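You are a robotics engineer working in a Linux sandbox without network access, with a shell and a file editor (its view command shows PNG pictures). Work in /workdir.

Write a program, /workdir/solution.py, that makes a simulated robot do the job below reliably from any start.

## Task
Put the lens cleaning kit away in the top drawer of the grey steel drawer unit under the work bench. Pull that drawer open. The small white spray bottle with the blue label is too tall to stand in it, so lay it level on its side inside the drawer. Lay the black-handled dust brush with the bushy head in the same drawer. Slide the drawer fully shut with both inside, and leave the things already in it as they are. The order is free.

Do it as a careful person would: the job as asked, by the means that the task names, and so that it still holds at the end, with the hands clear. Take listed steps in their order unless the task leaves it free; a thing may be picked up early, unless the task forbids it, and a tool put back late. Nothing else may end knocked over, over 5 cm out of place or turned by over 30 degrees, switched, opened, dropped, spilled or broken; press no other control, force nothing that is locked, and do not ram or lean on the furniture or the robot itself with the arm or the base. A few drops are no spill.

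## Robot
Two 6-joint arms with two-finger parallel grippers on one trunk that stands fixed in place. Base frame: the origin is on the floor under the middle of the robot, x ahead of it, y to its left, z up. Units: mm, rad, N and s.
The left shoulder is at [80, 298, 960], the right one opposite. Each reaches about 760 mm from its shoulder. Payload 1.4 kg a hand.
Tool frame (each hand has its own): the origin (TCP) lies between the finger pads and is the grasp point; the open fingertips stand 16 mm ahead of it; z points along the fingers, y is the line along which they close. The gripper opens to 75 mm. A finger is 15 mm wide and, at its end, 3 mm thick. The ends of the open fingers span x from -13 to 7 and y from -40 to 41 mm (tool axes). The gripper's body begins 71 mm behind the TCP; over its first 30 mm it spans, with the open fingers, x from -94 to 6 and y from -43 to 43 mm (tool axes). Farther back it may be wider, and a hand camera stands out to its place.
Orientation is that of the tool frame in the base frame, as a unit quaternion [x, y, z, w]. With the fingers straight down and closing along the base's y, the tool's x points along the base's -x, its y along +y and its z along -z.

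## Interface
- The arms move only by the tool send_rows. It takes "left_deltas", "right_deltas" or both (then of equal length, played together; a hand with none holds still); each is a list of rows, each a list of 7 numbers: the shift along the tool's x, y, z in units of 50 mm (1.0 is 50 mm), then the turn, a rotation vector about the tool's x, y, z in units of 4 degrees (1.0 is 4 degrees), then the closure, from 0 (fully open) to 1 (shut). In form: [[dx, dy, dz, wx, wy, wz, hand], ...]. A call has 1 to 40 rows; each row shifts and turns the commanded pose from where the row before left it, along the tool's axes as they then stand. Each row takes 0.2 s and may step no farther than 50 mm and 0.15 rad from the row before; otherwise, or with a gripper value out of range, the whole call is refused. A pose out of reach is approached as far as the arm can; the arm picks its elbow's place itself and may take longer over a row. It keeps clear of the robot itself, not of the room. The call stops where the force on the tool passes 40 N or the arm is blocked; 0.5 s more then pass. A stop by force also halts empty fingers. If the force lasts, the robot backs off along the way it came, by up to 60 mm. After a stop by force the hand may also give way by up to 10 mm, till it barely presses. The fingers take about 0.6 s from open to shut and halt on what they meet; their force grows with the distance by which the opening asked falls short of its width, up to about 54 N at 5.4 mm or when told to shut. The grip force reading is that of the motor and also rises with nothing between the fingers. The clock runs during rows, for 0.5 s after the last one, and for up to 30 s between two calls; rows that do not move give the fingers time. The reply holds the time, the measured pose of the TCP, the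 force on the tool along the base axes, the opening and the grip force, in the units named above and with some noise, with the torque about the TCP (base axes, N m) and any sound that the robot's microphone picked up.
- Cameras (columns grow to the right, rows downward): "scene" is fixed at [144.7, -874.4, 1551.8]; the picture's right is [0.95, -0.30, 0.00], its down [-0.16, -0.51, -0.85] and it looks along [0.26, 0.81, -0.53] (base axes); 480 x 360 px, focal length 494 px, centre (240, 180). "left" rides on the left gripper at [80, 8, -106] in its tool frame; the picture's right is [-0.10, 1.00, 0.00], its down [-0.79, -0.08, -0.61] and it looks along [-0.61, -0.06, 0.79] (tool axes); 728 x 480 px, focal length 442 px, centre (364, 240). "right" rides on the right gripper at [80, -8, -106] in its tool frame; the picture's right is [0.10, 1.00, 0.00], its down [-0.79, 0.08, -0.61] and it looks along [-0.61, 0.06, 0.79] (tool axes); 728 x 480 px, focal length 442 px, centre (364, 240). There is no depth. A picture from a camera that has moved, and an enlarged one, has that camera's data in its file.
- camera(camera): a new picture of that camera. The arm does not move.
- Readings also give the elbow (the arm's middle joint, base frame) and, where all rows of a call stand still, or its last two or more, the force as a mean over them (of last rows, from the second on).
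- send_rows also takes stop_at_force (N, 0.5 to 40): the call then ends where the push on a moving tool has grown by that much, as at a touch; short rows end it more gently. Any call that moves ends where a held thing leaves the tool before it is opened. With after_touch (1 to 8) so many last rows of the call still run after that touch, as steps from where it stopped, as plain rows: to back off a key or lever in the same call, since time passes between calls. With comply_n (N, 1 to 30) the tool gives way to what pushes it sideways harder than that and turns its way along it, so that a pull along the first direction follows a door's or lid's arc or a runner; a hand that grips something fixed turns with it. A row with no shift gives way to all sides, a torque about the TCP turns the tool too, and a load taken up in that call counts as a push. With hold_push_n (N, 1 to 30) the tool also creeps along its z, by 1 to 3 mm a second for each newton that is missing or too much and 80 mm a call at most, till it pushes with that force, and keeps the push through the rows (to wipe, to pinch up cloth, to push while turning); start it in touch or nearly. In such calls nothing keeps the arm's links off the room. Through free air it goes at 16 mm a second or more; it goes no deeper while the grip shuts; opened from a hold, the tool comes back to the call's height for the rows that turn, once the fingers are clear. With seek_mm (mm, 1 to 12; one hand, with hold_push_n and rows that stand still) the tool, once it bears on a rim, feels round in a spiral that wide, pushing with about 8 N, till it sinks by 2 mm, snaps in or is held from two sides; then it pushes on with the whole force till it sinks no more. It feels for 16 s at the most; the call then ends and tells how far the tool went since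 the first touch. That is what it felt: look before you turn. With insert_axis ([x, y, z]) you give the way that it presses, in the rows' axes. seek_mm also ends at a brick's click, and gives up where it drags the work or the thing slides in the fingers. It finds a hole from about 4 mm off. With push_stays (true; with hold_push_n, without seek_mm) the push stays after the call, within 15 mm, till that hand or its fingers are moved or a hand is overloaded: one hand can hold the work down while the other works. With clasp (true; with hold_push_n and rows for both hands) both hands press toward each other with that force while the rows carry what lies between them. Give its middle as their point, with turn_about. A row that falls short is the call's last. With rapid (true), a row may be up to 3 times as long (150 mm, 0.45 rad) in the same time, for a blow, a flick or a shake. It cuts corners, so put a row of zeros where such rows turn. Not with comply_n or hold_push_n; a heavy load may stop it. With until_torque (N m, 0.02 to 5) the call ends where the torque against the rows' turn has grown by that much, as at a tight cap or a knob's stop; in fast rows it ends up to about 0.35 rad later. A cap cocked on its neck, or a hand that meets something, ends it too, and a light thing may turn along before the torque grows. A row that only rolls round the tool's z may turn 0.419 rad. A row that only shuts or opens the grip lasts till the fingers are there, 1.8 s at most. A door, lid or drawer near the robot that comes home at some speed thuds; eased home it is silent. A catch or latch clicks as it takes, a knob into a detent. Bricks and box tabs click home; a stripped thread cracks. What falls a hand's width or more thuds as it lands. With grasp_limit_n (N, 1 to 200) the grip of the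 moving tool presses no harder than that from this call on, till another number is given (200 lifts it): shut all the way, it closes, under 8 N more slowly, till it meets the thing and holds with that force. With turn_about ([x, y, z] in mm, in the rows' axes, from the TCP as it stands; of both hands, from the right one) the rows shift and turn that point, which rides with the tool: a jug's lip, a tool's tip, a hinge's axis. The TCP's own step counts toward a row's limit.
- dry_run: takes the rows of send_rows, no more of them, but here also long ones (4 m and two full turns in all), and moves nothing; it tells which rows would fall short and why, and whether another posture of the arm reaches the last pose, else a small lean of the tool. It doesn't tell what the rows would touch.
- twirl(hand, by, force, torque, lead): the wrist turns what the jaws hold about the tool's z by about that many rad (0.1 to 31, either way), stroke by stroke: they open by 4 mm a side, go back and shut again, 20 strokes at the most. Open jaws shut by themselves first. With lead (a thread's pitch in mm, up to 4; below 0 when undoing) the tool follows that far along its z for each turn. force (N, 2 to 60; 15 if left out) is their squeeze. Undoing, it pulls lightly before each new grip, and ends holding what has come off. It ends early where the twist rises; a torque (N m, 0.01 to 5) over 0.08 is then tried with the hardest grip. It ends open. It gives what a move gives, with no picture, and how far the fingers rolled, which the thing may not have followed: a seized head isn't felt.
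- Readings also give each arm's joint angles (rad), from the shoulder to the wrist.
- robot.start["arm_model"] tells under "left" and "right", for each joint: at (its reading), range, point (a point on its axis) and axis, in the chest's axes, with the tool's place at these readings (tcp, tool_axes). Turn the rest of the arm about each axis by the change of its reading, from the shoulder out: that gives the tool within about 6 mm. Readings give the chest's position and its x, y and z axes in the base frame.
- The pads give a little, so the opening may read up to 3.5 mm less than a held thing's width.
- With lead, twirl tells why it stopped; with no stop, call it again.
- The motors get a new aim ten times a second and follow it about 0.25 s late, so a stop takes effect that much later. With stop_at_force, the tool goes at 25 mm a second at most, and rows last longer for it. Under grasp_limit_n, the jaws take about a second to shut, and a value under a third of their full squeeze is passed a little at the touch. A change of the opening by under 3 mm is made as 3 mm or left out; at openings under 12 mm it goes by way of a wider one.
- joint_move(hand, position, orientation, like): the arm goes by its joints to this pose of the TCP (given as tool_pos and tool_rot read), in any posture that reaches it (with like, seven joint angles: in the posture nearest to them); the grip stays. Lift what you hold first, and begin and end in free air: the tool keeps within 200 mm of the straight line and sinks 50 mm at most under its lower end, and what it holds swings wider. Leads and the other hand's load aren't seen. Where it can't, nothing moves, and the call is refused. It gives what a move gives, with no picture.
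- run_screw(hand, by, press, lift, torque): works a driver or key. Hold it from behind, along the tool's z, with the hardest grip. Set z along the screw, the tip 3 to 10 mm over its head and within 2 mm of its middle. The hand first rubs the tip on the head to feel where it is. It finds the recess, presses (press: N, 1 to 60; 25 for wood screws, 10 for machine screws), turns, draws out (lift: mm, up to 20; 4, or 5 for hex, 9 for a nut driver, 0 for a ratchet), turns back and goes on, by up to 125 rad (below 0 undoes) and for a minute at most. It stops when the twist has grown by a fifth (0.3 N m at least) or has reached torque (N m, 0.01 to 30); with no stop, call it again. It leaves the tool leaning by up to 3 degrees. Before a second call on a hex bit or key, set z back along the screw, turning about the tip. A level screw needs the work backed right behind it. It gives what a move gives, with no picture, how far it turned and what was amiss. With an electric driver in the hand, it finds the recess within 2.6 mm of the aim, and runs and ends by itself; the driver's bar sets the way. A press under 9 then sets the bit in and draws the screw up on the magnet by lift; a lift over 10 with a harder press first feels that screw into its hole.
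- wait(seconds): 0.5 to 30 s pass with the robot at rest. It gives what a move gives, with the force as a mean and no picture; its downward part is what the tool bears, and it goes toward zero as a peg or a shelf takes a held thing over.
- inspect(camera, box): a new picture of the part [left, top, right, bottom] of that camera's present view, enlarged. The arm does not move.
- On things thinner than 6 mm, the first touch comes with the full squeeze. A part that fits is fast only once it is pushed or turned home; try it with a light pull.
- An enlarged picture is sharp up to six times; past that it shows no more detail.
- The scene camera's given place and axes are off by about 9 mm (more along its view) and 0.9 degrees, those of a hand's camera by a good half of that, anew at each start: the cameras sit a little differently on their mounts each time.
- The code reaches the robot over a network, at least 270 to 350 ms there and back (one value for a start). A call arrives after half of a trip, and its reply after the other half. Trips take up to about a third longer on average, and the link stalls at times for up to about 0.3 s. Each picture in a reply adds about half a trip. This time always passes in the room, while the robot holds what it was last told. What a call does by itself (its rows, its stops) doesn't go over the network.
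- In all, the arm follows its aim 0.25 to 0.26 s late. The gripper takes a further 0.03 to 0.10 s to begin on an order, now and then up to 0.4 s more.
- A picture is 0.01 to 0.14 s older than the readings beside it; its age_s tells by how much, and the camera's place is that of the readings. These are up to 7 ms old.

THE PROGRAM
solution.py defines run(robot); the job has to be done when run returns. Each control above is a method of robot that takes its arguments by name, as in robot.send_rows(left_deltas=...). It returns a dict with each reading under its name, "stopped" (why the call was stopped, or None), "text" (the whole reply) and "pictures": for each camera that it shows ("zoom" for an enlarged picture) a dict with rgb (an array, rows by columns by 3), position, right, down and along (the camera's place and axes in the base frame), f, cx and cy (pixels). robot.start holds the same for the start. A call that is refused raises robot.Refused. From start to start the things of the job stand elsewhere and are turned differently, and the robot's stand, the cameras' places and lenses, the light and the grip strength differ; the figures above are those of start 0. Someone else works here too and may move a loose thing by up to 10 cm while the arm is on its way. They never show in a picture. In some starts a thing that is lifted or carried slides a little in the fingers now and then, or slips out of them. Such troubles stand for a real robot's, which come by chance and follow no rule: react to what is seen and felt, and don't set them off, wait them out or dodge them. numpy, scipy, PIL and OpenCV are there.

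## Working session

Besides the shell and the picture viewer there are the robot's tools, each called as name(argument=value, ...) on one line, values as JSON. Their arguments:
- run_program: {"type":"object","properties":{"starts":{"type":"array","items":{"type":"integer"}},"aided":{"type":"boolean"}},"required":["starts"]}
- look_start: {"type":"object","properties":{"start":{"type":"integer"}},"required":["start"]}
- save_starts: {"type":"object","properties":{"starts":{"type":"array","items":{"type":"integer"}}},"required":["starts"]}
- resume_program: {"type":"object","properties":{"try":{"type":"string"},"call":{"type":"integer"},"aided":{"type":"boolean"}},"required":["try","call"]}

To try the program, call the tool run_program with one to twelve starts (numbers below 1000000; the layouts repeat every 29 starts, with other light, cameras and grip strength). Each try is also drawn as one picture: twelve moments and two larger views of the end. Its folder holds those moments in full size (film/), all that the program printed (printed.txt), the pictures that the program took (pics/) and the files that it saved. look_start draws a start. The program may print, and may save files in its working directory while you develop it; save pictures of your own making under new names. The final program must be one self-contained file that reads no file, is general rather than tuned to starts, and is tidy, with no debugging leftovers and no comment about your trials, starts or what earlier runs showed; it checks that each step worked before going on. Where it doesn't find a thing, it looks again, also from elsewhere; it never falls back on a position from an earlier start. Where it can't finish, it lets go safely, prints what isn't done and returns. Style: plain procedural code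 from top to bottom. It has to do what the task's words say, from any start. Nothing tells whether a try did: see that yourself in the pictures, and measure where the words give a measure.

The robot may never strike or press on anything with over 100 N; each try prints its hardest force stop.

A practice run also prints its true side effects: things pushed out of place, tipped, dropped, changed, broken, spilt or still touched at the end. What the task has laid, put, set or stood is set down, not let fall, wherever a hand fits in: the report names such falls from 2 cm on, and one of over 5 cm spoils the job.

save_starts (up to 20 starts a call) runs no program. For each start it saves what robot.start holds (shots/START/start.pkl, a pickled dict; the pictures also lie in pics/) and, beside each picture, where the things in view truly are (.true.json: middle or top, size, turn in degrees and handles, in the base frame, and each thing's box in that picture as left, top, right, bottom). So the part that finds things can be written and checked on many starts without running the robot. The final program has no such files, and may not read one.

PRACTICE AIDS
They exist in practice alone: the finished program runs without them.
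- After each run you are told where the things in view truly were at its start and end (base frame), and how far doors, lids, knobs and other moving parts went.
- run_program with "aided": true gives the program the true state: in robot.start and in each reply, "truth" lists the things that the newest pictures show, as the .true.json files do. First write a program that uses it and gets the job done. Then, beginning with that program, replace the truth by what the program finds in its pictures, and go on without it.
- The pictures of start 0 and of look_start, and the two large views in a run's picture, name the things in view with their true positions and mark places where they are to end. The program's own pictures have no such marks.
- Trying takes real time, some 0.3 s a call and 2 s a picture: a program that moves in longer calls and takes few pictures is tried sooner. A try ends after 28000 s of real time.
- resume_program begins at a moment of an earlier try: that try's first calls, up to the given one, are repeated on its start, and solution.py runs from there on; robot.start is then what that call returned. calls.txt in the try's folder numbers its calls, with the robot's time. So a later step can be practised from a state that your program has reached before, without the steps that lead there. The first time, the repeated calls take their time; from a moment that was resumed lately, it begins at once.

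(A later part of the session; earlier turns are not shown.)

```bash
cd /workdir && cat src/d_motion.py src/e_looking.py
```

```text
# ---------------------------------------------------------------- moving

def ball_blocks(centres, radii):
    return [np.r_[centre, 0, 0, 0, 1, 0, radius] for centre, radius in zip(centres, radii)]


def thing_blocks(w, name):
    """A thing where it was seen; while that is unknown, all the space that it may take up."""
    if name not in w["things"]:
        return [block((BENCH_EDGE, 340), (BENCH_END, 380), (BENCH_TOP, 885 if name == BOTTLE else 790))]
    spheres = np.array(SPHERES[name])
    return ball_blocks(apply(w["things"][name], spheres[:, :3]), spheres[:, 3])


def room_blocks(w, without=None):
    """The furniture, the drawer and the loose things, but for the one named."""
    things = [one for name in SPHERES if name != without for one in thing_blocks(w, name)]
    return furniture() + drawer_blocks(w["opening"]) + [handle_block(w["opening"])] + things


def arm_blocks(w, hand):
    centres, radii = arm_spheres(w, hand, joints_now(w, hand), 75)
    count = len(UPPER_ARM + FOREARM + WRIST)
    gripper = apply(tool_pose(w, hand), [(-45, 0, -90), (-10, 0, -25), (70, 0, -122)])
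    return ball_blocks(centres[:count], radii[:count]) + ball_blocks(gripper, (75, 55, 45))


def room_at(w, hand, poses, blocks, gap=75, load=(), tips=0):
    return leeway(w, hand, joints_for(w, hand, poses), blocks, gap, load, tips)


def play(w, hand, poses, gaps=None, **options):
    """Run the tool through the poses. Tells why it was stopped, if it was.

    The rows count from where the tool is, not from where it was sent, which makes up for the joints' give.
    """
    start, path = tool_as_read(w, hand), links(AS_READ, hand, joints_for(w, hand, np.array(poses)))[3]
    path = np.concatenate([[start], line(start, path[0], 45, 0.14), path[1:]])
    steps = inv(path[:-1]) @ path[1:]
    turns = Rotation.from_matrix(steps[:, :3, :3]).as_rotvec()
    closure = 1 - np.resize(w["gap"][hand] if gaps is None else gaps, len(steps)) / 75
    rows = np.c_[steps[:, :3, 3] / 50, turns / (4 * DEG), closure]
    for first in range(0, len(rows), 40):
        w["now"] = w["robot"].send_rows(**{hand + "_deltas": rows[first:first + 40].tolist()}, **options)
        if w["now"]["stopped"]:
            break
    return w["now"]["stopped"]


def move(w, hand, poses):
    stopped = play(w, hand, poses)
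    if stopped:
        raise Trouble(f"the {hand} arm was stopped ({stopped.split(';')[0]})")


def set_gap(w, hand, gap, **options):
    """Open or shut the fingers. Tells how far apart they end."""
    w["gap"][hand] = gap
    play(w, hand, [tool_pose(w, hand)] * 3, **options)
    return w["now"][hand + "_grip_width"]


def ease(w, hand):
    """Send the tool to where it is, so that it presses on nothing."""
    now = w["now"]
    try:
        w["now"] = w["robot"].joint_move(hand=hand, position=list(now[hand + "_tool_pos"]),
                                         orientation=list(now[hand + "_tool_rot"]), like=list(now[hand + "_joint angles"]))
    except w["robot"].Refused as refusal:
        print(f"The {hand} arm can't be eased: {refusal}")


def slide(w, hand, goal, leg=15, within=8):
    """Go straight to the goal in short legs, then make up for the joints' give till the tool is that near to it."""
    lag = np.zeros(3)
    legs = list(line(tool_pose(w, hand), goal, leg, 0.12))
    for count, pose in enumerate(legs + [goal] * 3, 1):
        move(w, hand, line(tool_pose(w, hand), pose, 10))
        miss = pose[:3, 3] - tool_pose(w, hand)[:3, 3]
        lag += miss
        if norm(lag) > 55:
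            log(w, "BLOCKED", hand, lag)
            ease(w, hand)
            raise Trouble(f"the {hand} hand is held back")
        if count >= len(legs) and norm(miss) < within:
            return


def draw_back(w, hand, goal):
    """Go straight to the goal, away from things, as far as the arm can."""
    start = tool_pose(w, hand)
    for pose in line(start, goal, 25, 1):
        play(w, hand, line(tool_pose(w, hand), pose, 10))
    if norm(tool_pose(w, hand)[:3, 3] - goal[:3, 3]) > 10:
        play(w, hand, line(tool_pose(w, hand), goal, 10))


def creep(w, hand, step, most, give):
    """Go on in these small steps till the tool falls behind by `give`, as it does against something firm.

    Tells whether it did so before it had gone `most`.
    """
    start, length, least = tool_pose(w, hand)[:3, 3], norm(step), 0
    for count in range(1, int((most + 2 * give) / length) + 4):
        if play(w, hand, line(tool_pose(w, hand), frame(*step) @ tool_pose(w, hand), 1.6)):
            return True
        gone = (tool_pose(w, hand)[:3, 3] - start) @ step / length
        least = min(least, count * length - gone)
        log(w, "  creep", hand, gone, count * length - gone)
        if count * length - gone - least > give:
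            return True
        if gone > most:
            break
    return False


def bend_way(w, hand, start, goal, blocks, load):
    """Joint angles on a way between two postures that keeps clear of the blocks, or None.

    The way is a straight line plus three sine waves for each joint. A load is kept low, and
    over the bench or the drawer.
    """
    gap = max(w["gap"][hand], w["now"][hand + "_grip_width"])
    ends = leeway(w, hand, np.array([start, goal]), blocks, gap, load)
    underneath = [block((20, 300), (-300, 500), (0, 810)), block((110 - w["opening"], 300), (-150, 150), (0, 810))]

    def ways(waves, count):
        share = np.linspace(0, 1, count)[:, None]
        return start + share * (goal - start) + np.sin(np.pi * share * (1, 2, 3)) @ waves

    def shortfall(q):
        tool = links(w, hand, q)[3][..., :3, 3]
        wanted = np.minimum(ends[0] + 0.3 * norm(tool - tool[..., :1, :], axis=-1),
                            ends[1] + 0.3 * norm(tool - tool[..., -1:, :], axis=-1))
        return np.maximum(np.minimum(wanted, 38) - leeway(w, hand, q, blocks, gap, load), 0), tool

    best, spread = np.zeros((3, 6)), np.outer((0.5, 0.25, 0.12), np.ones(6))
    for attempt in range(22):
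        if shortfall(ways(best, 90))[0].max() < (5 if attempt < 10 else 15) and (attempt > 3 or not len(load)):
            return ways(best, 300)
        if attempt == 14:
            spread = np.outer((0.9, 0.5, 0.25), np.ones(6))
        waves = best + spread * w["rng"].normal(size=(200, 3, 6)) * (np.arange(200) > 0)[:, None, None]
        q = ways(waves, 24 if attempt < 8 else 45)
        short, tool = shortfall(q)
        cost = short.max(1) + 2 * short.mean(1) + 3 * norm(np.diff(q, axis=1), axis=-1).sum(1)
        if len(load):
            cost += 0.3 * np.maximum(distance(tool, underneath), 0).mean(1)
        elite = waves[np.argsort(cost)[:16]]
        best, spread = elite[0], 0.3 * spread + 0.7 * np.sqrt(((elite - elite[0]) ** 2).mean(0)) + 0.01
    return None


def find_way(w, hand, goal, blocks, load):
    """Joint angles on a clear way to the goal's posture, if need be by way of a roomy posture."""
    start = joints_now(w, hand)
    stops = [start, goal]
    for _ in range(5):
        legs = [bend_way(w, hand, a, b, blocks, load) for a, b in zip(stops, stops[1:])]
        if all(leg is not None for leg in legs):
            return np.concatenate(legs)
        log(w, "  detour", hand)
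        vias = (start + goal) / 2 + 0.7 * w["rng"].normal(size=(3000, 6))
        vias = vias[np.argsort(-np.minimum(leeway(w, hand, vias, blocks, 75, load), 50), kind="stable")[:300]]
        q = np.concatenate([np.linspace(end, vias, 16, axis=1) for end in (start, goal)], 1)
        stops = [start, vias[np.minimum(leeway(w, hand, q, blocks, 75, load), 35).sum(1).argmax()], goal]
    raise Trouble(f"the {hand} arm has no clear way")


def travel(w, hand, goal, without=None, load=()):
    """Bring the tool to the goal through free air, starting and ending gently."""
    ease(w, hand)
    q = find_way(w, hand, joints_for(w, hand, goal), room_blocks(w, without) + arm_blocks(w, OTHER[hand]), load)
    poses = links(w, hand, q)[3]
    shifts = norm(np.diff(poses[:, :3, 3], axis=0), axis=1)
    turns = Rotation.from_matrix((inv(poses[:-1]) @ poses[1:])[:, :3, :3]).magnitude()
    rows = np.r_[0, np.cumsum(np.max([shifts / 36, turns / 0.11, abs(np.diff(q, axis=0)).max(1) / 0.14], 0) + 1e-6)]
    count = int(rows[-1] * (1.5 if len(load) else 1)) + 4
    pace = np.cumsum(np.minimum(np.minimum(np.arange(count) + 1, np.arange(count, 0, -1)), 3))
    q = np.stack([np.interp(rows[-1] * pace / pace[-1], rows, joint) for joint in q.T], 1)
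    move(w, hand, links(w, hand, q)[3])


def park(w, hand):
    """Put an arm where it is out of the other's way and clear of everything."""
    if w["parked"].get(hand) is not None and norm(tool_pose(w, hand)[:3, 3] - w["parked"][hand]) < 40:
        return
    swing, lean, elbow, pitch = grid(np.arange(-2.2, 2.3, 0.2), (-0.7, -0.3, 0.1), (1.3, 1.8), (0.6, 1.2))
    q = np.stack([swing, lean, elbow, pitch, 0 * swing, 0 * swing], 1)
    centres, radii = arm_spheres(w, hand, q, 75)
    work = [block((-330, 280), (-260, 260), (500, 1000))] + ball_blocks([shoulder(w, OTHER[hand])[:3, 3]], [200])
    room = leeway(w, hand, q, room_blocks(w) + arm_blocks(w, OTHER[hand]))
    score = (4 * np.minimum(room, 50) + np.minimum((distance(centres[:, 3:], work) - radii[3:]).min(1), 300)
             - 15 * norm(q - joints_now(w, hand), axis=1))
    travel(w, hand, links(w, hand, q[score.argmax()])[3])
    w["parked"][hand] = tool_pose(w, hand)[:3, 3]


# ---------------------------------------------------------------- looking

CELL = 4


def look(w, name):
    reply = w["robot"].camera(camera=name)
    view = make_view(w, name, reply["pictures"][name])
    view["surfaces"] = surface_tones(w, view)
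    log_view(w, view, reply)
    return view


def well_seen(w, hand, cameras, points, slant):
    """Which points a hand's camera sees well inside its picture, from within that slant of straight above."""
    blocks = furniture() + drawer_blocks(w["opening"]) + trunk_blocks(w["base"]) + arm_blocks(w, OTHER[hand])
    steep = unit(cameras[..., None, :3, 3] - points)[..., 2] > np.cos(slant)
    return in_sight(w["lens"][hand], cameras, points, blocks) & steep


def best_viewpoint(w, hand, points, distances, slant, used, variety):
    """The tool pose from which a hand's camera best sees the points, with a bonus for unused postures."""
    aims = points[w["rng"].integers(len(points), size=(3, 20000))].mean(0)
    heading, roll, tilt, away = w["rng"].uniform((0, 0, 0, distances[0]), (2 * np.pi, 2 * np.pi, slant, distances[1]), (20000, 4)).T
    cameras = aimed(*aims.T, heading, tilt) @ frame(z=-away, yaw=roll) @ frame(roll=-14 * DEG)
    q = joints_for(w, hand, cameras @ inv(w["mount"][hand]))
    room = leeway(w, hand, q, room_blocks(w) + arm_blocks(w, OTHER[hand]))
    if room.max() < 35:
        return -np.inf, None
    cameras, q, away, room = (values[room >= 35][:700] for values in (cameras, q, away, room))
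    novelty = [norm((q - view["joints"]) * (2, 2, 2, 1, 1, 0.5), axis=1) for view in used if view["name"] == hand]
    score = (100 * well_seen(w, hand, cameras, points[::len(points) // 120 + 1], slant).mean(1) + 0.3 * np.minimum(room, 55)
             - 0.04 * away - 2 * norm(q - joints_now(w, hand), axis=1) + variety * np.min(novelty + [0 * away + 3], 0))
    return score.max(), cameras[score.argmax()] @ inv(w["mount"][hand])


def look_at(w, hands, points, distances, slant, used=(), variety=5):
    """A view of the points, by whichever of the hands is better placed."""
    choices = [best_viewpoint(w, hand, points, distances, slant, used, variety) + (hand,) for hand in hands]
    _, tool, hand = max(choices, key=lambda choice: choice[0])
    if tool is None:
        raise Trouble("no hand gets to where it could look")
    w["gap"][hand] = 75
    travel(w, hand, tool)
    return look(w, hand)


def find_stand(w):
    """Find the bench and the drawers, if need be with the hands raised and turned to look elsewhere."""
    views = [make_view(w, name, picture) for name, picture in w["robot"].start["pictures"].items()]
    for turn in (0.7, -1.4, 2.0, -2.6, None):
        if find_furniture(w, views):
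            return
        if turn is None:
            raise Trouble("the drawer unit isn't to be seen")
        for hand in HANDS:
            slide(w, hand, frame(z=20) @ tool_pose(w, hand) @ frame(yaw=turn))
        views = [look(w, name) for name in ("scene",) + HANDS]


def calibrate(w):
    """Look at the drawers from several postures of each arm, to learn the stand and the arms' errors."""
    edges = furniture_edges()
    points = edges[(edges[:, 9] != WOOD_SIDE) & (edges[:, 2] > 300), :3]
    for hand in HANDS:
        used, locked = [], 0
        while locked < 4 and len(used) < 8:
            used.append(look_at(w, [hand], points, (350, 620), 85 * DEG, used, 14))
            if lock_on(w, used[-1], edges, 2.5 * DEG, 12, 3):
                w["views"].append(used[-1])
                adjust(w)
                locked += 1
            log(w, "calibrated", hand, locked, [round(float(misfit(w, v) @ misfit(w, v))) for v in w["views"]])
        if locked < 2:
            raise Trouble(f"the {hand} camera doesn't make out the drawers")
        park(w, hand)
    w["views"] = [view for view in w["views"] if norm(misfit(w, view)) < 7]
    adjust(w)
    log(w, "found", hand)


def locate(w, near=None):
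    """Look over the bench and into the drawer till the places of both things are known, first around a point."""
    spots, used = surfaces(w, 35) + (0, 0, 25), []
    spots = spots[spots[:, 0] < 260]
    unseen = np.ones(len(spots), bool) if near is None else norm(spots[:, :2] - near[:2], axis=1) < 190
    everywhere = near is None
    while len(w["things"]) < len(SPHERES):
        if len(used) == 12:
            raise Trouble(" and ".join("the " + name for name in SPHERES if name not in w["things"]) + " can't be found")
        if unseen.sum() < 12 or len(used) % 4 == 3 and not everywhere:
            unseen, everywhere = np.ones(len(spots), bool), True
        view = look_at(w, HANDS, spots[unseen], (300, 520), 55 * DEG, used)
        used.append(view)
        unseen &= ~well_seen(w, view["name"], camera_of(w, view), spots, 55 * DEG)
        for name in SPHERES:
            pose = None if name in w["things"] else find_thing(w, view, name)
            if pose is not None:
                w["things"][name] = pose
        log(w, "survey", view["name"], unseen.mean(), list(w["things"]))


def floor_points(w):
    x, y = np.meshgrid(np.arange(DRAWER_INSIDE - w["opening"], 45, CELL), np.arange(-DRAWER_SIDE, DRAWER_SIDE + 1, CELL),
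                       indexing="ij")
    return np.dstack([x, y, 0 * x + DRAWER_FLOOR + 3])


def map_floor(w):
    """Look into the open drawer, and note for each cell of its floor how far the bare floor reaches around it."""
    cells, used = floor_points(w), []
    seen, taken = np.zeros((2,) + cells.shape[:2], bool)
    while len(used) < 2 or len(used) < 5 and seen.mean() < 0.85:
        view = look_at(w, HANDS, cells[~seen] if len(used) != 1 else cells.reshape(-1, 3), (330, 520), 55 * DEG, used)
        used.append(view)
        camera = camera_of(w, view)
        visible = in_sight(view, camera, cells, solids(w) + trunk_blocks(w["base"]))
        if visible.sum() > 300:
            light = sample(view["light"], project(view, camera, cells))
            light[~visible] = np.median(light[visible])
            taken |= visible & ~seen & (light < median_filter(light, 35) - 0.4)
            seen |= visible
    patch = np.ones((5, 5), np.uint8)
    taken = cv2.morphologyEx(taken.astype(np.uint8), cv2.MORPH_OPEN, patch) | cv2.erode((~seen).astype(np.uint8), patch, iterations=2)
    w["floor"] = CELL * cv2.distanceTransform(np.pad(1 - taken[1:-1, 1:-1], 1), cv2.DIST_L2, 5)
    log(w, "floor", view["name"], len(used), seen.mean() * 100, w["floor"].max())


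def opening_by_label(w):
    """How far the drawer stands out, by its label against those of the drawers under it; or None."""
    edges, used = furniture_edges(), []
    edges = edges[(edges[:, 2] < GAP_HEIGHTS[1] + 1) | (edges[:, 9] == WOOD_SIDE)]
    openings = np.arange(-8, 140)
    labels = np.array([label_edges(FRONT - opening, LABEL_HEIGHTS[0]) for opening in openings])
    expected = labels[abs(openings - min(w["opening"], 120) - 10) == 10].reshape(-1, 10)
    points = np.r_[expected, expected, edges[edges[:, 2] < BENCH_UNDER][::3]][:, :3]
    for _ in range(4):
        view = look_at(w, HANDS, points, (330, 520), 85 * DEG, used)
        used.append(view)
        if lock_on(w, view, edges, 0.9 * DEG, 6, 3):
            likeness = np.array([np.minimum(edge_profiles(view, view["camera"], label, 1)[2].mean(1), 1).mean()
                                 for label in labels])
            log(w, "label", view["name"], openings[likeness.argmax()], 100 * likeness.max())
            if likeness.max() > 0.4:
                return max(float(openings[likeness.argmax()]), 0)
    return None


def opening_by_front(w):
    """How far the drawer stands out, by where the wooden floor begins beyond its front, seen from above; or None."""
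    openings, used = np.arange(70, 400), []
    x, y = np.meshgrid(FRONT - openings, np.arange(-225, 226, 10), indexing="ij")
    expected = box_points(FRONT - max(w["opening"], 110) + np.array((-50, 50)), (-200, 200), (DRAWER_RIM, DRAWER_RIM))
    for _ in range(3):
        view = look_at(w, HANDS, expected, (300, 520), 50 * DEG, used)
        used.append(view)
        camera = camera_of(w, view)
        outline = np.dstack([x, y, np.where(camera[0, 3] < x, GAP_HEIGHTS[1], DRAWER_RIM)])
        visible = in_sight(view, camera, outline, furniture()[:2] + trunk_blocks(w["base"]))
        warmth, both = sample(view["warmth"], project(view, camera, outline)), visible[8:] & visible[:-8]
        step = (np.clip(warmth[8:] - warmth[:-8], -0.15, 0.15) * both).sum(1) / np.maximum(both.sum(1), 15)
        step = gaussian_filter1d(step, 2)
        log(w, "front", view["name"], openings[step.argmax() + 4], 1000 * step.max(), "expected", w["opening"])
        if step.max() > 0.08:
            return float(openings[step.argmax() + 4])
    return None
```

```bash
cd /workdir && cat src/f_steps.py src/g_run.py
```

```text
# ---------------------------------------------------------------- the drawer

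def drawer_holds():
    """Ways to hold the shut drawer, each with the fingers' gap, the width of what they grip, rows of
    tool poses and how awkward these are. The hand can roll along a row without letting go."""
    tilts = np.arange(30, 91, 10) * DEG
    roll, y, yaw, tilt = (values.reshape(-1, len(tilts)) for values in
                          grid((-np.pi / 2, np.pi / 2), (-30, 0, 30), np.arange(-40, 41, 10) * DEG, tilts))
    on_handle = frame(-2, y, HANDLE_HEIGHT, 0, np.pi / 2 - tilt) @ frame(yaw=yaw, roll=roll) @ frame(pitch=np.pi / 2)
    by_handle = 40, 10, on_handle, 10 * abs(yaw) + 0.1 * abs(y) + 15 * abs(tilt - 55 * DEG).clip(0.2) - 3
    y, heading, tilt = (values[:, None] for values in
                        grid(np.arange(-120, 121, 40), (-np.pi / 2, np.pi / 2), np.arange(-30, 31, 15) * DEG))
    on_front = aimed((FRONT + DRAWER_INSIDE) / 2, y, DRAWER_RIM - 8, heading, tilt)
    return by_handle, (60, DRAWER_INSIDE - FRONT, on_front, 0.04 * abs(y) + 8 * abs(tilt))


def drawer_ways(w, hand, hold, openings):
    """For each of the openings in turn, the roomiest way up to it with that hold, and its room."""
    gap, _, grips, awkward = hold
    things = [one for name in SPHERES for one in thing_blocks(w, name) if one[2] > DRAWER_RIM]
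    tables, ways = [], []
    for opening in openings:
        poses, blocks = frame(-opening) @ grips, furniture() + drawer_blocks(opening) + things
        front = box_points((-opening, FRONT - opening), (-HALF_WIDTH, HALF_WIDTH), (DRAWER_FLOOR, DRAWER_RIM))
        most = min(25, distance(front, trunk_blocks(w["base"])).min() - 10)
        held = np.minimum(room_at(w, hand, poses, blocks, gap, tips=20), most) - awkward
        off = np.minimum(room_at(w, hand, poses @ frame(z=-BACK_OFF), blocks, gap), most) - awkward
        tables.append(np.minimum(held, maximum_filter1d(tables[-1], 3) if tables else off))
        ending = np.minimum(tables[-1], off)
        row, column = np.unravel_index(ending.argmax(), ending.shape)
        chosen = [column]
        for table in tables[-2::-1]:
            near = np.clip(chosen[0] + np.array([0, -1, 1]), 0, grips.shape[1] - 1)
            chosen.insert(0, near[np.minimum(table[row, near], ending.max()).argmax()])
        ways.append((ending.max(), frame(-openings[:len(chosen)]) @ grips[row, chosen]))
    return ways


def plan_stroke(w, goal):
    """The hand, hold and way that bring the drawer nearest to that opening."""
    openings = np.linspace(w["opening"], goal, int(abs(goal - w["opening"]) / 20) + 2)
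    plans = [(len(way) + min(room, 14) + (len(way) == len(openings)) * 3 + room / 10, hand, hold, way)
             for hold in drawer_holds() for hand in HANDS
             for room, way in drawer_ways(w, hand, hold, openings)[1:] if room > 6]
    if not plans:
        raise Trouble("no hand can move the drawer any farther")
    return max(plans, key=lambda plan: plan[0])[1:]


def note_opening(w, opening):
    """The drawer now stands out that far, and what lies in it has gone along."""
    for name, pose in w["things"].items():
        if pose[2, 3] < DRAWER_RIM:
            w["things"][name] = frame(w["opening"] - opening) @ pose
    w["opening"] = opening


def measure_opening(w):
    for method in (opening_by_label, opening_by_front)[::1 if w["opening"] < 100 else -1]:
        opening = method(w)
        if opening is not None:
            note_opening(w, opening)
            return


def stroke(w, goal, press):
    """Take hold of the drawer, move it toward that opening, and let go. At its stop, press on by `press` mm."""
    hand, (gap, width, _, _), way = plan_stroke(w, goal)
    log(w, "stroke", hand, width, way[0][:3, 3], way[-1][:3, 3])
    park(w, OTHER[hand])
    w["gap"][hand] = gap
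    travel(w, hand, way[0] @ frame(z=-BACK_OFF))
    try:
        slide(w, hand, way[0] @ frame(z=-BACK_OFF), within=5)
        slide(w, hand, way[0], 10, within=4)
        if abs(set_gap(w, hand, 0, grasp_limit_n=200) - width) > 6:
            raise Trouble("the fingers missed the drawer")
        start = tool_pose(w, hand)
        log(w, "gripped", hand, start[:3, 3] - way[0][:3, 3])
        way = frame(*(start[:3, 3] - way[0][:3, 3])) @ way
        path = np.concatenate([line(a, b, 12, 0.07) for a, b in zip(way, way[1:])])
        left = w["opening"] - (path[:, 0, 3] - start[0, 3])
        stopped = (left > 25).any() and play(w, hand, path[left > 25])
        log(w, "moved", hand, tool_pose(w, hand)[:3, 3] - path[-1][:3, 3])
        if not stopped and left[-1] < 25:
            creep(w, hand, (3, 0, 0), 80, press)
        elif not stopped:
            play(w, hand, line(tool_pose(w, hand), frame(path[-1, 0, 3] - tool_pose(w, hand)[0, 3]) @ tool_pose(w, hand), 8))
        note_opening(w, max(w["opening"] - (tool_pose(w, hand)[0, 3] - start[0, 3]), 0))
    finally:
        ease(w, hand)
        log(w, "eased", hand, w["opening"])
        set_gap(w, hand, gap)
        draw_back(w, hand, tool_pose(w, hand) @ frame(z=-BACK_OFF))


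def move_drawer(w, goal, within):
    """Move the drawer to within so many mm of that opening, stroke by stroke, looking at it after each."""
    press = 14
    for _ in range(7):
        try:
            stroke(w, goal, press)
        except Trouble as trouble:
            print(f"Moving the drawer: {trouble}.")
        press += 8 * (w["opening"] < 25)
        measure_opening(w)
        if abs(w["opening"] - goal) < within:
            return


# ---------------------------------------------------------------- putting a thing away

def load_of(name, grip):
    """The spheres over a thing in the tool's frame, when the tool has that pose on it."""
    spheres = np.array(SPHERES[name], float)
    return list(np.c_[apply(inv(grip), spheres[:, :3]), spheres[:, 3]])


def tips_height(tools, gap):
    """How high the lowest corner of the fingers is."""
    return apply(tools, np.c_[np.stack(grid((-11, 7), (-gap / 2 - 3, gap / 2 + 3)), 1), [16] * 4])[..., 2].min(-1)


def surface_under(pose):
    return BENCH_TOP if pose[2, 3] > BENCH_TOP else DRAWER_FLOOR


def floor_room(w, name, poses):
    """How far a thing in these poses is from the drawer's walls and from what was in the drawer before."""
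    spheres = np.array(SPHERES[name])
    cells = (apply(poses, spheres[:, :3])[..., :2] - (DRAWER_INSIDE - w["opening"], -DRAWER_SIDE)) / CELL
    return (sample(w["floor"], cells[..., ::-1]) - spheres[:, 3]).min(-1)


def best_berth(w, hand, name, grip):
    """The roomiest pose for the thing in the drawer, when it is held with that grip."""
    x, y, yaw, roll = grid(np.arange(DRAWER_INSIDE + 45 - w["opening"], -40, 20), np.arange(-170, 171, 20),
                           np.arange(0, 360, 22.5) * DEG, (0, -0.2, 0.2))
    berths = frame(x, y, DRAWER_FLOOR + LYING_HEIGHT[name], yaw, 0, roll)
    blocks, gap, load = room_blocks(w, name), DIAMETER[name] + 16, load_of(name, grip)
    walls = [one for one in blocks if one[2] + one[5] + one[8] > DRAWER_FLOOR]
    score = np.minimum(floor_room(w, name, berths) - 5, 35)
    for lift, among in ((0, walls), (ABOVE_BERTH, blocks), (ABOVE_BERTH / 2, blocks), (15, walls)):
        good = score > max(score.max() - 40, -10)
        room = room_at(w, hand, frame(z=lift) @ berths[good] @ grip, among, gap, load)
        score[good], score[~good] = np.minimum(score[good], room), -99
    score -= 25 * abs(roll) + 4 * abs(np.sin(yaw)) + 3 * abs(np.sin(2 * yaw))
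    return score.max(), berths[score.argmax()]


def best_take(w, hand, name, grip):
    """The roomiest tool pose that takes the thing with that grip.

    A thing that lies far off is taken with the hand leaning over it, and turned from its line; the fingers turn it in.
    """
    pose = w["things"][name]
    if stands(pose):
        roll = np.arange(-180, 180, 5) * DEG
        tools, awkward = pose @ frame(roll=roll) @ grip, 0
    else:
        roll, yaw = grid(np.arange(-42, 43, 7) * DEG, np.arange(-44, 45, 11) * DEG * (name == BRUSH))
        tools = pose @ frame(yaw=yaw, roll=roll) @ grip
        tools[:, 2, 3] += surface_under(pose) - tips_height(tools, DIAMETER[name])
        awkward = 12 * abs(roll) + 60 * np.maximum(abs(roll) - 22 * DEG, 0) + 25 * abs(yaw)
    blocks, gap, load = room_blocks(w, name), OPEN_GAP[name], load_of(name, grip)
    score = np.minimum.reduce([room_at(w, hand, frame(z=0 if stands(pose) else 14) @ tools, blocks, gap, load, 25),
                               room_at(w, hand, before_taking(pose, tools), blocks),
                               room_at(w, hand, frame(z=LIFT) @ tools, blocks, gap)])
    score = np.minimum(score, 30) - awkward - norm(joints_for(w, hand, tools) - joints_now(w, hand), axis=1)
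    return score.max(), tools[score.argmax()]


def before_taking(pose, tools):
    """Where the tool waits before it takes a thing in that pose."""
    return tools @ frame(z=-ABOVE_THING) if stands(pose) else frame(z=35) @ tools @ frame(z=35 - ABOVE_THING)


def plan_transfer(w, name):
    """The hand and the grip with which the thing is best both taken and laid down."""
    standing = stands(w["things"][name])
    tilts = np.array((20, 25, 32, 40, 48) if standing else (0, 12, 24, 36, 45)) * DEG
    plans = []
    for along, heading, tilt in zip(*grid((0, 14) if standing else (0,), (0, np.pi), np.union1d(tilts, -tilts))):
        grip = aimed(along, 0, 0, heading, tilt) @ frame(z=0 if name == BOTTLE else -6)
        plans += [(best_take(w, hand, name, grip)[0], 10 * abs(tilt) + along / 4, hand, grip) for hand in HANDS]
    best = (-35, None, None)
    for room, awkward, hand, grip in sorted(plans, key=lambda plan: plan[1] - plan[0]):
        if room - awkward > best[0] + 1:
            room = min(room, best_berth(w, hand, name, grip)[0] + 8)
            best = max(best, (room - awkward, hand, grip), key=lambda plan: plan[0])
    return best


def find_again(w, view, name):
    """Note where a thing now is in this view, if it is to be seen there; if not, forget its place."""
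    pose = w["things"].pop(name)
    pose, clear, share = fit_thing(w, view, name, pose, resting_spread(pose, 9))
    log(w, "again", view["name"], name, 100 * clear, 100 * share)
    if clear < 0.6 or share < 0.5:
        pose = find_thing(w, view, name)
    if pose is not None:
        w["things"][name] = pose


def close_in(w, name):
    """Bring an open hand just before the thing, and see from there that it still is in its place."""
    for _ in range(5):
        pose = w["things"][name]
        room, hand, grip = plan_transfer(w, name)
        if hand is None:
            raise Trouble(f"no hand can reach the {name}")
        tool = best_take(w, hand, name, grip)[1]
        log(w, "plan", hand, name, room, "tilt", np.arcsin(grip[0, 2]) / DEG, "lean", np.arcsin(tool[2, 1]) / DEG, "off", np.arcsin(tool[:3, 1] @ pose[:3, 0]) / DEG)
        park(w, OTHER[hand])
        w["gap"][hand] = 75
        travel(w, hand, before_taking(pose, tool))
        slide(w, hand, before_taking(pose, tool))
        find_again(w, look(w, hand), name)
        if name not in w["things"]:
            locate(w, pose[:3, 3])
            continue
        now = w["things"][name]
        log(w, "closed in", hand, now[:3, 3] - pose[:3, 3])
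        if norm(now[:3, 3] - pose[:3, 3]) < 18 and now[:3, 0] @ pose[:3, 0] > 0.98:
            return hand, now @ inv(pose) @ tool, grip
    raise Trouble(f"the {name} doesn't stay in its place")


def check_hold(w, hand, name):
    if not GRIP_WIDTH[name][0] < w["now"][hand + "_grip_width"] < GRIP_WIDTH[name][1]:
        raise Trouble(f"the {name} isn't between the fingers")


def touch_down(w, hand, tool):
    """Lower the tool from above to about that pose, till it or its load rests. Tells how far above the pose that is."""
    slide(w, hand, frame(z=35) @ tool)
    slide(w, hand, frame(z=9) @ tool, 9)
    creep(w, hand, (0, 0, -3), tool_pose(w, hand)[2, 3] - tool[2, 3] + 14, 8)
    return tool_pose(w, hand)[2, 3] - tool[2, 3]


def take(w, name):
    """Take the thing and lift it. Tells with which hand and grip."""
    hand, tool, grip = close_in(w, name)
    pose, gap = w["things"][name], OPEN_GAP[name]
    w["gap"][hand] = gap
    if stands(pose):
        slide(w, hand, tool, 11, within=4)
    else:
        height = touch_down(w, hand, frame(z=surface_under(pose) - tips_height(tool, gap)) @ tool)
        log(w, "touched", hand, height)
        if height > 10:
            raise Trouble(f"the fingers didn't get down beside the {name}")
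        here, gaps = tool_pose(w, hand), np.linspace(gap, DIAMETER[name] + 4, 7)[1:]
        play(w, hand, [frame(z=tips_height(here, gap) - tips_height(here, one)) @ here for one in gaps], gaps=gaps)
    set_gap(w, hand, 0, grasp_limit_n=SQUEEZE)
    log(w, "gripped", hand, tool_pose(w, hand)[:3, 3] - tool[:3, 3])
    check_hold(w, hand, name)
    grip = frame((inv(pose) @ tool_pose(w, hand))[0, 3] - (inv(pose) @ tool)[0, 3]) @ grip
    w["held"][hand] = name, grip, tool_pose(w, hand)
    ease(w, hand)
    draw_back(w, hand, frame(z=LIFT) @ tool_pose(w, hand))
    check_hold(w, hand, name)
    return hand, grip


def grip_seen(w, hand, name, grip):
    """The grip as it is now: the thing may have slid or swung between the fingers."""
    tool = tool_pose(w, hand)
    pose, clear, share = fit_thing(w, look(w, hand), name, tool @ inv(grip), np.array((9, 0.5, 5, 0, 0.12)))
    log(w, "in hand", hand, 100 * clear, 100 * share, as_vector(grip @ inv(tool) @ pose) / ([DEG] * 3 + [1] * 3))
    return inv(pose) @ tool if clear > 0.6 and share > 0.3 else grip


def lay_down(w, hand, name, grip):
    """Carry the thing into the drawer, lower it till it lies on the floor, and let go."""
    for _ in range(3):
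        room, berth = best_berth(w, hand, name, grip)
        log(w, "berth", hand, room, berth[:3, 3], np.arctan2(berth[1, 0], berth[0, 0]) / DEG)
        if room < -5:
            raise Trouble(f"there is no room for the {name} in the drawer")
        travel(w, hand, frame(z=ABOVE_BERTH) @ berth @ grip, name, load_of(name, grip))
        check_hold(w, hand, name)
        planned, grip = grip, grip_seen(w, hand, name, grip)
        if (inv(planned) @ grip)[0, 0] > np.cos(8 * DEG) and norm(planned[:3, 3] - grip[:3, 3]) < 12:
            break
    tool = berth @ grip
    tool[2, 3] += max(DRAWER_FLOOR - tips_height(tool, DIAMETER[name]), 0)
    slide(w, hand, frame(z=ABOVE_BERTH) @ tool)
    height = touch_down(w, hand, tool)
    log(w, "touched", hand, height)
    check_hold(w, hand, name)
    if height > 18:
        raise Trouble(f"the {name} didn't get down to the drawer's floor")
    w["things"][name] = berth
    release(w, hand, name, ABOVE_BERTH)
    find_again(w, look(w, hand), name)


def release(w, hand, name, lift):
    """Open the fingers a little, rise straight up, and open them wide."""
    ease(w, hand)
    set_gap(w, hand, DIAMETER[name] + 16)
    w["held"].pop(hand, None)
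    draw_back(w, hand, frame(z=lift) @ tool_pose(w, hand))
    set_gap(w, hand, 75)


def free_hands(w):
    """After trouble: set back what a hand still holds, and draw open hands away from what they are near."""
    for hand in HANDS:
        if hand in w["held"] and set_gap(w, hand, 0) > 3:
            name, grip, taken_at = w["held"][hand]
            if tool_pose(w, hand)[2, 3] < DRAWER_RIM:
                draw_back(w, hand, frame(z=DRAWER_RIM + 30 - tool_pose(w, hand)[2, 3]) @ tool_pose(w, hand))
            travel(w, hand, frame(z=LIFT) @ taken_at, name, load_of(name, grip))
            touch_down(w, hand, taken_at)
        w["held"].pop(hand, None)
        if w["gap"][hand] < 75 or room_at(w, hand, tool_pose(w, hand)[None], room_blocks(w))[0] < 10:
            ease(w, hand)
            set_gap(w, hand, 75)
            ways = [tool_pose(w, hand) @ frame(z=-60), frame(z=60) @ tool_pose(w, hand), tool_pose(w, hand)]
            room = room_at(w, hand, np.array(ways), furniture() + drawer_blocks(w["opening"]))
            draw_back(w, hand, ways[np.minimum(room, 15).argmax()])


def lies_in_drawer(w, name):
    pose = w["things"].get(name)
    return pose is not None and pose[2, 3] < DRAWER_RIM and not stands(pose) and floor_room(w, name, pose) > -12


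def put_away(w, name):
    for _ in range(6):
        if lies_in_drawer(w, name):
            return
        try:
            carry(w, name)
        except Trouble as trouble:
            print(f"Putting the {name} away: {trouble}.")
            log(w, "TROUBLE", "left", trouble)
            near = min((tool_pose(w, hand)[:3, 3] for hand in HANDS), key=lambda point: norm(point - (0, 0, 700)))
            free_hands(w)
            w["things"].pop(name, None)
            locate(w, near)
        locate(w)
    if not lies_in_drawer(w, name):
        raise Trouble(f"the {name} doesn't get into the drawer")


def carry(w, name):
    hand, grip = take(w, name)
    lay_down(w, hand, name, grip)


def run(robot):
    w = new_world(robot)
    try:
        find_stand(w)
        log(w, "found", "left")
        calibrate(w)
        locate(w)
        move_drawer(w, WIDE_OPEN, 40)
        if w["opening"] < 220:
            raise Trouble("the drawer doesn't open")
        map_floor(w)
        for _ in range(3):
            for name in SPHERES:
                put_away(w, name)
            near = np.mean([pose[:3, 3] for pose in w["things"].values()], 0)
            view = look_at(w, HANDS, np.concatenate([apply(w["things"][name], np.array(SPHERES[name])[:, :3]) for name in SPHERES]), (280, 480), 45 * DEG)
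            for name in SPHERES:
                find_again(w, view, name)
            locate(w, near)
            if all(lies_in_drawer(w, name) for name in SPHERES):
                break
        move_drawer(w, 0, 4)
        if w["opening"] >= 4:
            raise Trouble("the drawer doesn't shut")
    except (Trouble, robot.Refused) as trouble:
        print(f"Not done: {trouble}.")
        free_hands(w)
    for hand in HANDS:
        park(w, hand)
```

```bash
cd /workdir && cat src/y_aid.py src/z_dev.py && cd dev && cat vw.py ds.py ev.py mk.py lg.sh cl.py f2.py; ls /workdir/runs
```

```text
def true_thing(w, name, listed):
    by = {t["name"]: t for t in listed if "centre" in t}
    t = by.get({BOTTLE: "lens cleaner spray", BRUSH: "dust brush"}[name])
    if t is None:
        return None
    c = apply(w["base"], [t["centre"]])[0]
    yaw = t["yaw"] * DEG + np.arctan2(w["base"][1, 0], w["base"][0, 0])
    if name == BRUSH:
        return frame(c[0], c[1], c[2] - 6, yaw)
    if t["tilt"] < 20:
        return frame(c[0], c[1], c[2] + 3, 0, -np.pi / 2)
    if "lens cleaner pump head" not in by:
        return None
    d = apply(w["base"], [by["lens cleaner pump head"]["centre"]])[0] - c
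    return frame(*c, np.arctan2(d[1], d[0]), -np.arcsin(d[2] / norm(d))) @ frame(3)


real_find, real_fit = find_thing, fit_thing


def find_thing(w, view, name):
    pose = true_thing(w, name, view["truth"])
    if pose is None and name == BOTTLE:
        globals()["fit_thing"] = real_fit
        pose = real_find(w, view, name)
        globals()["fit_thing"] = aid_fit
    if pose is not None and in_sight(view, camera_of(w, view), apply(pose, np.array(SPHERES[name])[:, :3]), solids(w)).mean() > 0.7:
        return pose


def fit_thing(w, view, name, pose, spread):
    true = true_thing(w, name, view["truth"])
    if true is None and name == BOTTLE:
        return real_fit(w, view, name, pose, spread)
    if true is None or spread[1] == 0.5 or norm(true[:3, 3] - pose[:3, 3]) > 30:
        return pose, 0, 0
    return true, 1, 1


aid_fit = fit_thing


import pickle, re, traceback
np.set_printoptions(precision=1, suppress=True, linewidth=200)
KEPT = []
LOGFILE = None


def note(*words):
    print(*words, file=LOGFILE)


def log(w, tag, hand, *more):
    r = w["now"]
    force = w["base"][:3, :3] @ r[hand + "_wrist_force"]
    extra = [l for l in r.get("text", "").split("\n") if re.search("sound|heard|stopped|short|click|thud|left the", l)]
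    note(f"{r['time_s']:.0f}s", tag, hand, *[round(float(m), 1) if isinstance(m, float) else m for m in more],
          "F", force, "w", r[hand + "_grip_width"], *extra)
    LOGFILE.flush()
    if tag == "found":
        for t in w["robot"].start.get("truth", []):
            if t["name"] == "top drawer":
                h = apply(w["base"], [t["handles"][0], t["centre"]])
                note("    stand error", h[0, :2], round(np.degrees(np.arctan2(*(h[1] - h[0])[1::-1])), 1), "error",
                      *[np.r_[w["error"][n][:6] / DEG, w["error"][n][6:9]] for n in HANDS])


def log_view(w, view, reply):
    view["truth"] = reply.get("truth", [])
    keep = {k: w[k] for k in ("base", "error", "mount", "drawn_mount", "opening")}
    picture = dict(reply["pictures"][view["name"]])
    picture["rgb"] = cv2.imencode(".png", picture["rgb"])[1]
    KEPT.append(dict(keep, name=view["name"], picture=picture, truth=view["truth"], things=dict(w["things"]), held=dict(w["held"]), caller=[f.name for f in traceback.extract_stack()[-5:-2]],
                     now={k: v for k, v in w["now"].items() if k != "pictures"}))
    note("      view", len(KEPT) - 1, view["name"], *[f'{t["name"][:6]} {apply(w["base"], [t["centre"]])[0]} {t.get("now", t.get("tilt"))}'
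         for t in view["truth"] if t["name"] in ("lens cleaner spray", "dust brush", "top drawer") and "centre" in t])


def log_fit(w, name, pose, clear, share):
    note("      fit", name, pose[:3, 3], "stands" if stands(pose) else "lies", round(clear, 2), round(share, 2))


plain_run, plain_world, WORLD, CALLS = run, new_world, [], []


def new_world(robot):
    WORLD.append(plain_world(robot))
    return WORLD[-1]


class Spy:
    def __init__(self, robot):
        self.robot = robot

    def __getattr__(self, name):
        return getattr(self.robot, name)

    def send_rows(self, **arguments):
        reply = self.robot.send_rows(**arguments)
        CALLS.append((arguments, {k: v for k, v in reply.items() if k != "pictures"}))
        return reply


def run(robot):
    global LOGFILE
    LOGFILE = open("log.txt", "w")
    CALLS.append(({}, {k: v for k, v in robot.start.items() if k != "pictures"}))
    try:
        plain_run(Spy(robot))
    except Exception:
        traceback.print_exc(file=__import__("sys").stdout)
    pickle.dump(KEPT, open("views.pkl", "wb"))
    pickle.dump(CALLS, open("calls.pkl", "wb"))
    pickle.dump({k: v for k, v in WORLD[-1].items() if k not in ("robot", "views", "lens")}, open("world.pkl", "wb"))
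    LOGFILE.close()
from f2 import *
def load(run):
    K=pickle.load(open(glob.glob(f'/workdir/runs/{run}*/views.pkl')[0],'rb'))
    for k in K:
        k['picture']['rgb']=cv2.imdecode(k['picture']['rgb'],1)
        if 'error' not in k:
            f='/workdir/dev/full%s.pkl'%run.split('start')[1]
            k.update(pickle.load(open(f,'rb')) if os.path.exists(f) else dict(error=dict(AS_READ['error'],scene=np.zeros(6))))
    return K
def view_of(k):
    w=dict(k,rng=np.random.default_rng(0),things=dict(k['things']));v=make_view(w,k['name'],k['picture']);v['truth']=k['truth'];v['surfaces']=surface_tones(w,v);return w,v
def dline(im,v,cam,a,b,col):
    X=np.linspace(a,b,20);X=X[(X-cam[:3,3])@cam[:3,2]>20]
    if len(X)>1: cv2.polylines(im,[np.clip(project(v,cam,X)*16,-1e6,1e6).astype(np.int32)],False,col,1,cv2.LINE_AA,4)
def overlay(k,g=0.7):
    w,v=view_of(k);cam=camera_of(w,v);im=big(k['picture'],1,g)
    for t in [t for t in k['truth'] if 'centre' in t]:
        c=apply(w['base'],[t['centre']])[0];yaw=t.get('yaw',0)*DEG+np.arctan2(w['base'][1,0],w['base'][0,0])
        if t['name']=='dust brush': d=np.array([np.cos(yaw),np.sin(yaw),0]);dline(im,v,cam,c-86*d,c+86*d,(0,255,0))
        if t['name']=='lens cleaner spray' and t['tilt']<20: dline(im,v,cam,c-[0,0,61],c+[0,0,82],(0,255,0))
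    o=w['opening']
    for a,b in boxedges((FRONT-o,-HALF_WIDTH,533),(DRAWER_INSIDE-o,HALF_WIDTH,DRAWER_RIM))+[((DRAWER_INSIDE-o,s*DRAWER_SIDE,z),(-25,s*DRAWER_SIDE,z)) for s in(-1,1) for z in(DRAWER_FLOOR,DRAWER_RIM)]+[((-25,-360,740),(-25,600,740))]: dline(im,v,cam,np.array(a,float),np.array(b,float),(255,0,0))
    return cv2.resize(im,(728,480)) if k['name']=='scene' else im
if __name__=='__main__':
    ims=[]
    for a in sys.argv[2:]:
        run,ix=a.split(':');K=load(run);ims+=[overlay(K[i]) for i in eval('['+ix+']')]
    save('a',ims,int(sys.argv[1]))
from vw import *
TN={BOTTLE:'lens cleaner spray',BRUSH:'dust brush'}
RUNS=['012_start1','012_start2','012_start28','012_start5','014_start5','014_start8','014_start19','014_start3','014_start6','014_start7']
def tpose(w,name,listed):
    by={t['name']:t for t in listed if 'centre' in t};t=by.get(TN[name])
    if t is None: return None
    c=apply(w['base'],[t['centre']])[0];yaw=t['yaw']*DEG+np.arctan2(w['base'][1,0],w['base'][0,0])
    if name==BRUSH: return frame(c[0],c[1],(BENCH_TOP if c[2]>700 else DRAWER_FLOOR)+10 if abs(c[2]-655)>60 else c[2]-6,yaw)
    if t['tilt']<20: return frame(c[0],c[1],c[2]+3,0,-np.pi/2)
    if 'lens cleaner pump head' in by: d=apply(w['base'],[by['lens cleaner pump head']['centre']])[0]-c
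    elif name in w['things'] and not stands(w['things'][name]): d=w['things'][name][:3,0]
    else: d=np.array([1,-.17,0])
    return frame(*c,np.arctan2(d[1],d[0]))@frame(3)
def draw_thing(im,v,cam,name,pose,col):
    o=np.array(OUTLINES[name]);c=apply(pose,np.c_[o[:,0],0*o[:,0],SLOPES[name]*o[:,0]]);n=unit(np.cross(pose[:3,0],c-cam[:3,3]))*o[:,1:2]
    if ((c-cam[:3,3])@cam[:3,2]).min()>20: cv2.polylines(im,[np.clip(project(v,cam,np.r_[c+n,(c-n)[::-1]])*16,-1e6,1e6).astype(np.int32)],True,col,1,cv2.LINE_AA,4)
def crop(im,v,cam,pose,half=105,size=180):
    p=project(v,cam,pose[None,:3,3])[0];s=half*v['f']/norm(pose[:3,3]-cam[:3,3]);k=size/2/s
    return cv2.warpAffine(im,np.array([[k,0,size/2-k*p[0]],[0,k,size/2-k*p[1]]]),(size,size),flags=cv2.INTER_AREA)
def share_of(w,v,name,p): return in_sight(v,camera_of(w,v),apply(p,np.array(SPHERES[name])[:,:3]),solids(w)).mean()
if __name__=='__main__':
    ims={BOTTLE:[],BRUSH:[]}
    for run in RUNS:
        for i,k in enumerate(load(run)):
            if 'look_at' not in k['caller'] or 'calibrate' in k['caller']: continue
            w,v=view_of(k);cam=camera_of(w,v)
            for name in TN:
                p=tpose(w,name,k['truth'])
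                if p is None or share_of(w,v,name,p)<.8 or (run=='012_start1' and i>16) or (run=='014_start5' and i>20): continue
                c=crop(big(k['picture'],1,.8),v,cam,p);cv2.putText(c,f'{run[2]}.{run[9:]}:{i}',(2,175),0,.45,(255,255,0),1);ims[name].append(c)
    print([len(x) for x in ims.values()])
    save('a',ims[BOTTLE],8);save('b',ims[BRUSH],8)
from ds import *
def job(a):
    run,i=a;k=load(run)[i];w,v=view_of(k);cam=camera_of(w,v);out=[]
    for name in TN:
        t0=time.time();FIT.clear();p=find_thing(w,v,name);T=tpose(w,name,k['truth']);sh=share_of(w,v,name,T) if T is not None else 0
        if not FIT: continue
        pose,clear,share=FIT[-1];err=(inv(T)@pose)[:3,3] if T is not None else np.ones(3)*999
        ang=np.degrees(np.arccos(np.clip(T[:3,0]@pose[:3,0],-1,1))) if T is not None else 99
        im=big(k['picture'],1,.8);draw_thing(im,v,cam,name,pose,(0,255,0) if p is not None else (255,0,0));c=crop(im,v,cam,pose)
        cv2.putText(c,f'{run[1:3]}.{run[9:]}:{i} {clear:.2f}',(2,175),0,.45,(255,255,0),1)
        out.append(dict(run=run,i=i,name=name,ok=p is not None,clear=clear,share=share,err=err,ang=ang,sh=sh,dt=time.time()-t0,im=c,dr=T is not None and T[2,3]<700))
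    return out
def jobs(runs,pick=lambda k:'look_at' in k['caller'] and 'calibrate' not in k['caller'] and 'opening_by_label' not in k['caller'] and 'opening_seen' not in k['caller']):
    return [(run,i) for run in runs for i,k in enumerate(load(run)) if pick(k) and not(run=='014_start5' and i>21)]
def report(R):
    ims=[]
    for name in TN:
        r=[x for x in R if x['name']==name];good=lambda x:norm(x['err'])<25
        vis=[x for x in r if x['sh']>.8];print(name,'visible',len(vis),'found',sum(x['ok'] and good(x) for x in vis),'time',np.mean([x['dt'] for x in r]).round(1))
        tp=[x for x in r if good(x) and x['sh']>.5]
        print(' true clear',np.sort([int(100*x['clear']) for x in tp])[:25]);print(' false clear',np.sort([int(100*x['clear']) for x in r if not good(x) and x['share']>.6])[::-1][:25])
        e=np.array([np.r_[x['err'],x['ang']] for x in tp if x['ok']]);print(' err mean',e.mean(0),'rms',np.sqrt((e**2).mean(0)),'max',abs(e).max(0))
        for x in r:
            if (x['ok'] and (norm(x['err'])>9 or x['ang']>7)) or (x['sh']>.8 and not x['ok']):
                print('  ',x['run'],x['i'],'OK' if x['ok'] else '--',round(x['clear'],2),round(x['share'],2),x['err'],round(x['ang']),'sh',round(x['sh'],1),'drawer'*x['dr']);ims.append(x['im'])
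    if ims: save('a',ims,8)
if __name__=='__main__':
    from multiprocessing import Pool
    R=sum(Pool(2).map(job,jobs(sys.argv[1:] or RUNS)),[]);report(R);pickle.dump(R,open('ev.pkl','wb'))
from vw import *
# montage by caller: mk.py COLS caller runs...
c=int(sys.argv[1]);ims=[]
for run in sys.argv[3:]:
    for i,k in enumerate(load(run)):
        if sys.argv[2] in '.'.join(k['caller'][-2:]):
            im=big(k['picture'],1,1);cv2.putText(im,f'{run[4:]}:{i}',(5,470),0,1,(255,255,0),2);ims.append(cv2.resize(im,None,fx=2/c,fy=2/c,interpolation=cv2.INTER_AREA))
save('a',ims,c)
#!/bin/bash
# brief log: lg.sh run [pattern to drop]
cut -c1-${W:-190} /workdir/runs/$1*/log.txt | grep -vE "calibrated|view [0-7] |0s found left${2:+|$2}" | sed -E 's/top dr \[[^]]*\]/dr/; s/ +/ /g'
from f2 import *
import re
run=sys.argv[1];t0,t1=float(sys.argv[2]),float(sys.argv[3])
C=pickle.load(open(glob.glob(f'/workdir/runs/{run}*/calls.pkl')[0],'rb'));w=pickle.load(open(glob.glob(f'/workdir/runs/{run}*/world.pkl')[0],'rb'))
for i,(a,r) in enumerate(C):
    if not t0<=r['time_s']<=t1 or not a: continue
    h='left' if 'left_deltas' in a else 'right';w['now']=r;T=tool_pose(w,h)
    ex=[l[:150] for l in r['text'].split('\n') if re.search('sound|heard|stopped|short|click|thud|left the',l)]
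    print(i,f"{r['time_s']:.1f}",h[0],len(a[h+'_deltas']),'cl%.2f'%a[h+'_deltas'][-1][6],T[:3,3],'z',T[:3,2]*10,'y',T[:3,1]*10,'F',w['base'][:3,:3]@r[h+'_wrist_force'],'w',r[h+'_grip_width'],'q',joints_now(w,h)*10,*ex)
import sys,time,types;from util import *
for f in('a_geometry','b_edges','c_bench','c_things','d_motion','e_looking','f_steps'): exec(open(f'/workdir/src/{f}.py').read())
FIT=[]
def log_fit(w,name,pose,clear,share): FIT.append((pose,clear,share))
def log(*a): pass
def log_view(*a): pass
def truepose(w,t):
    c=apply(w['base'],[t['centre']])[0];yaw=t['yaw']*DEG+np.arctan2(w['base'][1,0],w['base'][0,0])
    if 'spray' in t['name']: return frame(c[0],c[1],BENCH_TOP+BOTTLE_FOOT,0,-np.pi/2)
    return frame(c[0],c[1],BENCH_TOP+10,yaw)
def world(s):
    th=truth(s);w=dict(base=inv(benchT(th)),error=AS_READ['error'],now=start(s),opening=0,contents=[],parked={},gap={h:75 for h in HANDS},rng=np.random.default_rng(0))
    for k in (29,58,0):
        if s+k<69: th={**truth(s+k),**th}
    w['things']={BOTTLE:truepose(w,th['lens cleaner spray']),BRUSH:truepose(w,th['dust brush'])}
    return w
def strokes(w,goal):
    out=''
    for _ in range(3):
        if abs(w['opening']-goal)<25: break
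        try: hand,hold,way=plan_stroke(w,goal)
        except Trouble: out+='X';break
        w['opening']+=way[0][0,3]-way[-1][0,3];out+=f"{hand[0]}{hold[1]}>{w['opening']:.0f} "
    return out
def one(s):
    w=world(s);t0=time.time();out=f'{s} '+strokes(w,320);o=w['opening']
    c=floor_points(w);tk=(np.min([norm(c[...,:2]-(u-o,-150),axis=-1) for u in(115,215,315)],0)<35).astype(np.uint8)
    w['floor']=CELL*cv2.distanceTransform(np.pad(1-tk[1:-1,1:-1],1),cv2.DIST_L2,5)
    for name in(BOTTLE,BRUSH):
        t1=time.time();room,hand,grip=plan_transfer(w,name)
        if hand is None: out+=' | NONE';continue
        a,tool=best_take(w,hand,name,grip);b,berth=best_berth(w,hand,name,grip)
        out+=f' | {hand[0]} {a:.0f} {b:.0f} +{grip[0,3]:.0f} gz {np.degrees(np.arcsin(grip[0,2])):.0f} gx{grip[0,0]:.0f} lean {np.degrees(np.arcsin(tool[2,1])):.0f} mis {np.degrees(np.arcsin(tool[:3,1]@w["things"][name][:3,0])):.0f} berth {berth[:2,3]} {np.degrees(np.arctan2(berth[1,0],berth[0,0])):.0f}'
        w['things'][name]=berth
    return out+' | '+strokes(w,0)+f' {time.time()-t0:.0f}s'
if __name__=='__main__':
    from multiprocessing import Pool
    for x in Pool(2).map(one,eval(sys.argv[1])): print(x)
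002_start1
004_start26
005_start4
006_start4
009_start4
010_start28
010_start5
011_start28
011_start38
011_start5
012_start1
012_start2
012_start28
012_start5
013_start1
014_start19
014_start3
014_start5
014_start6
014_start7
014_start8
```

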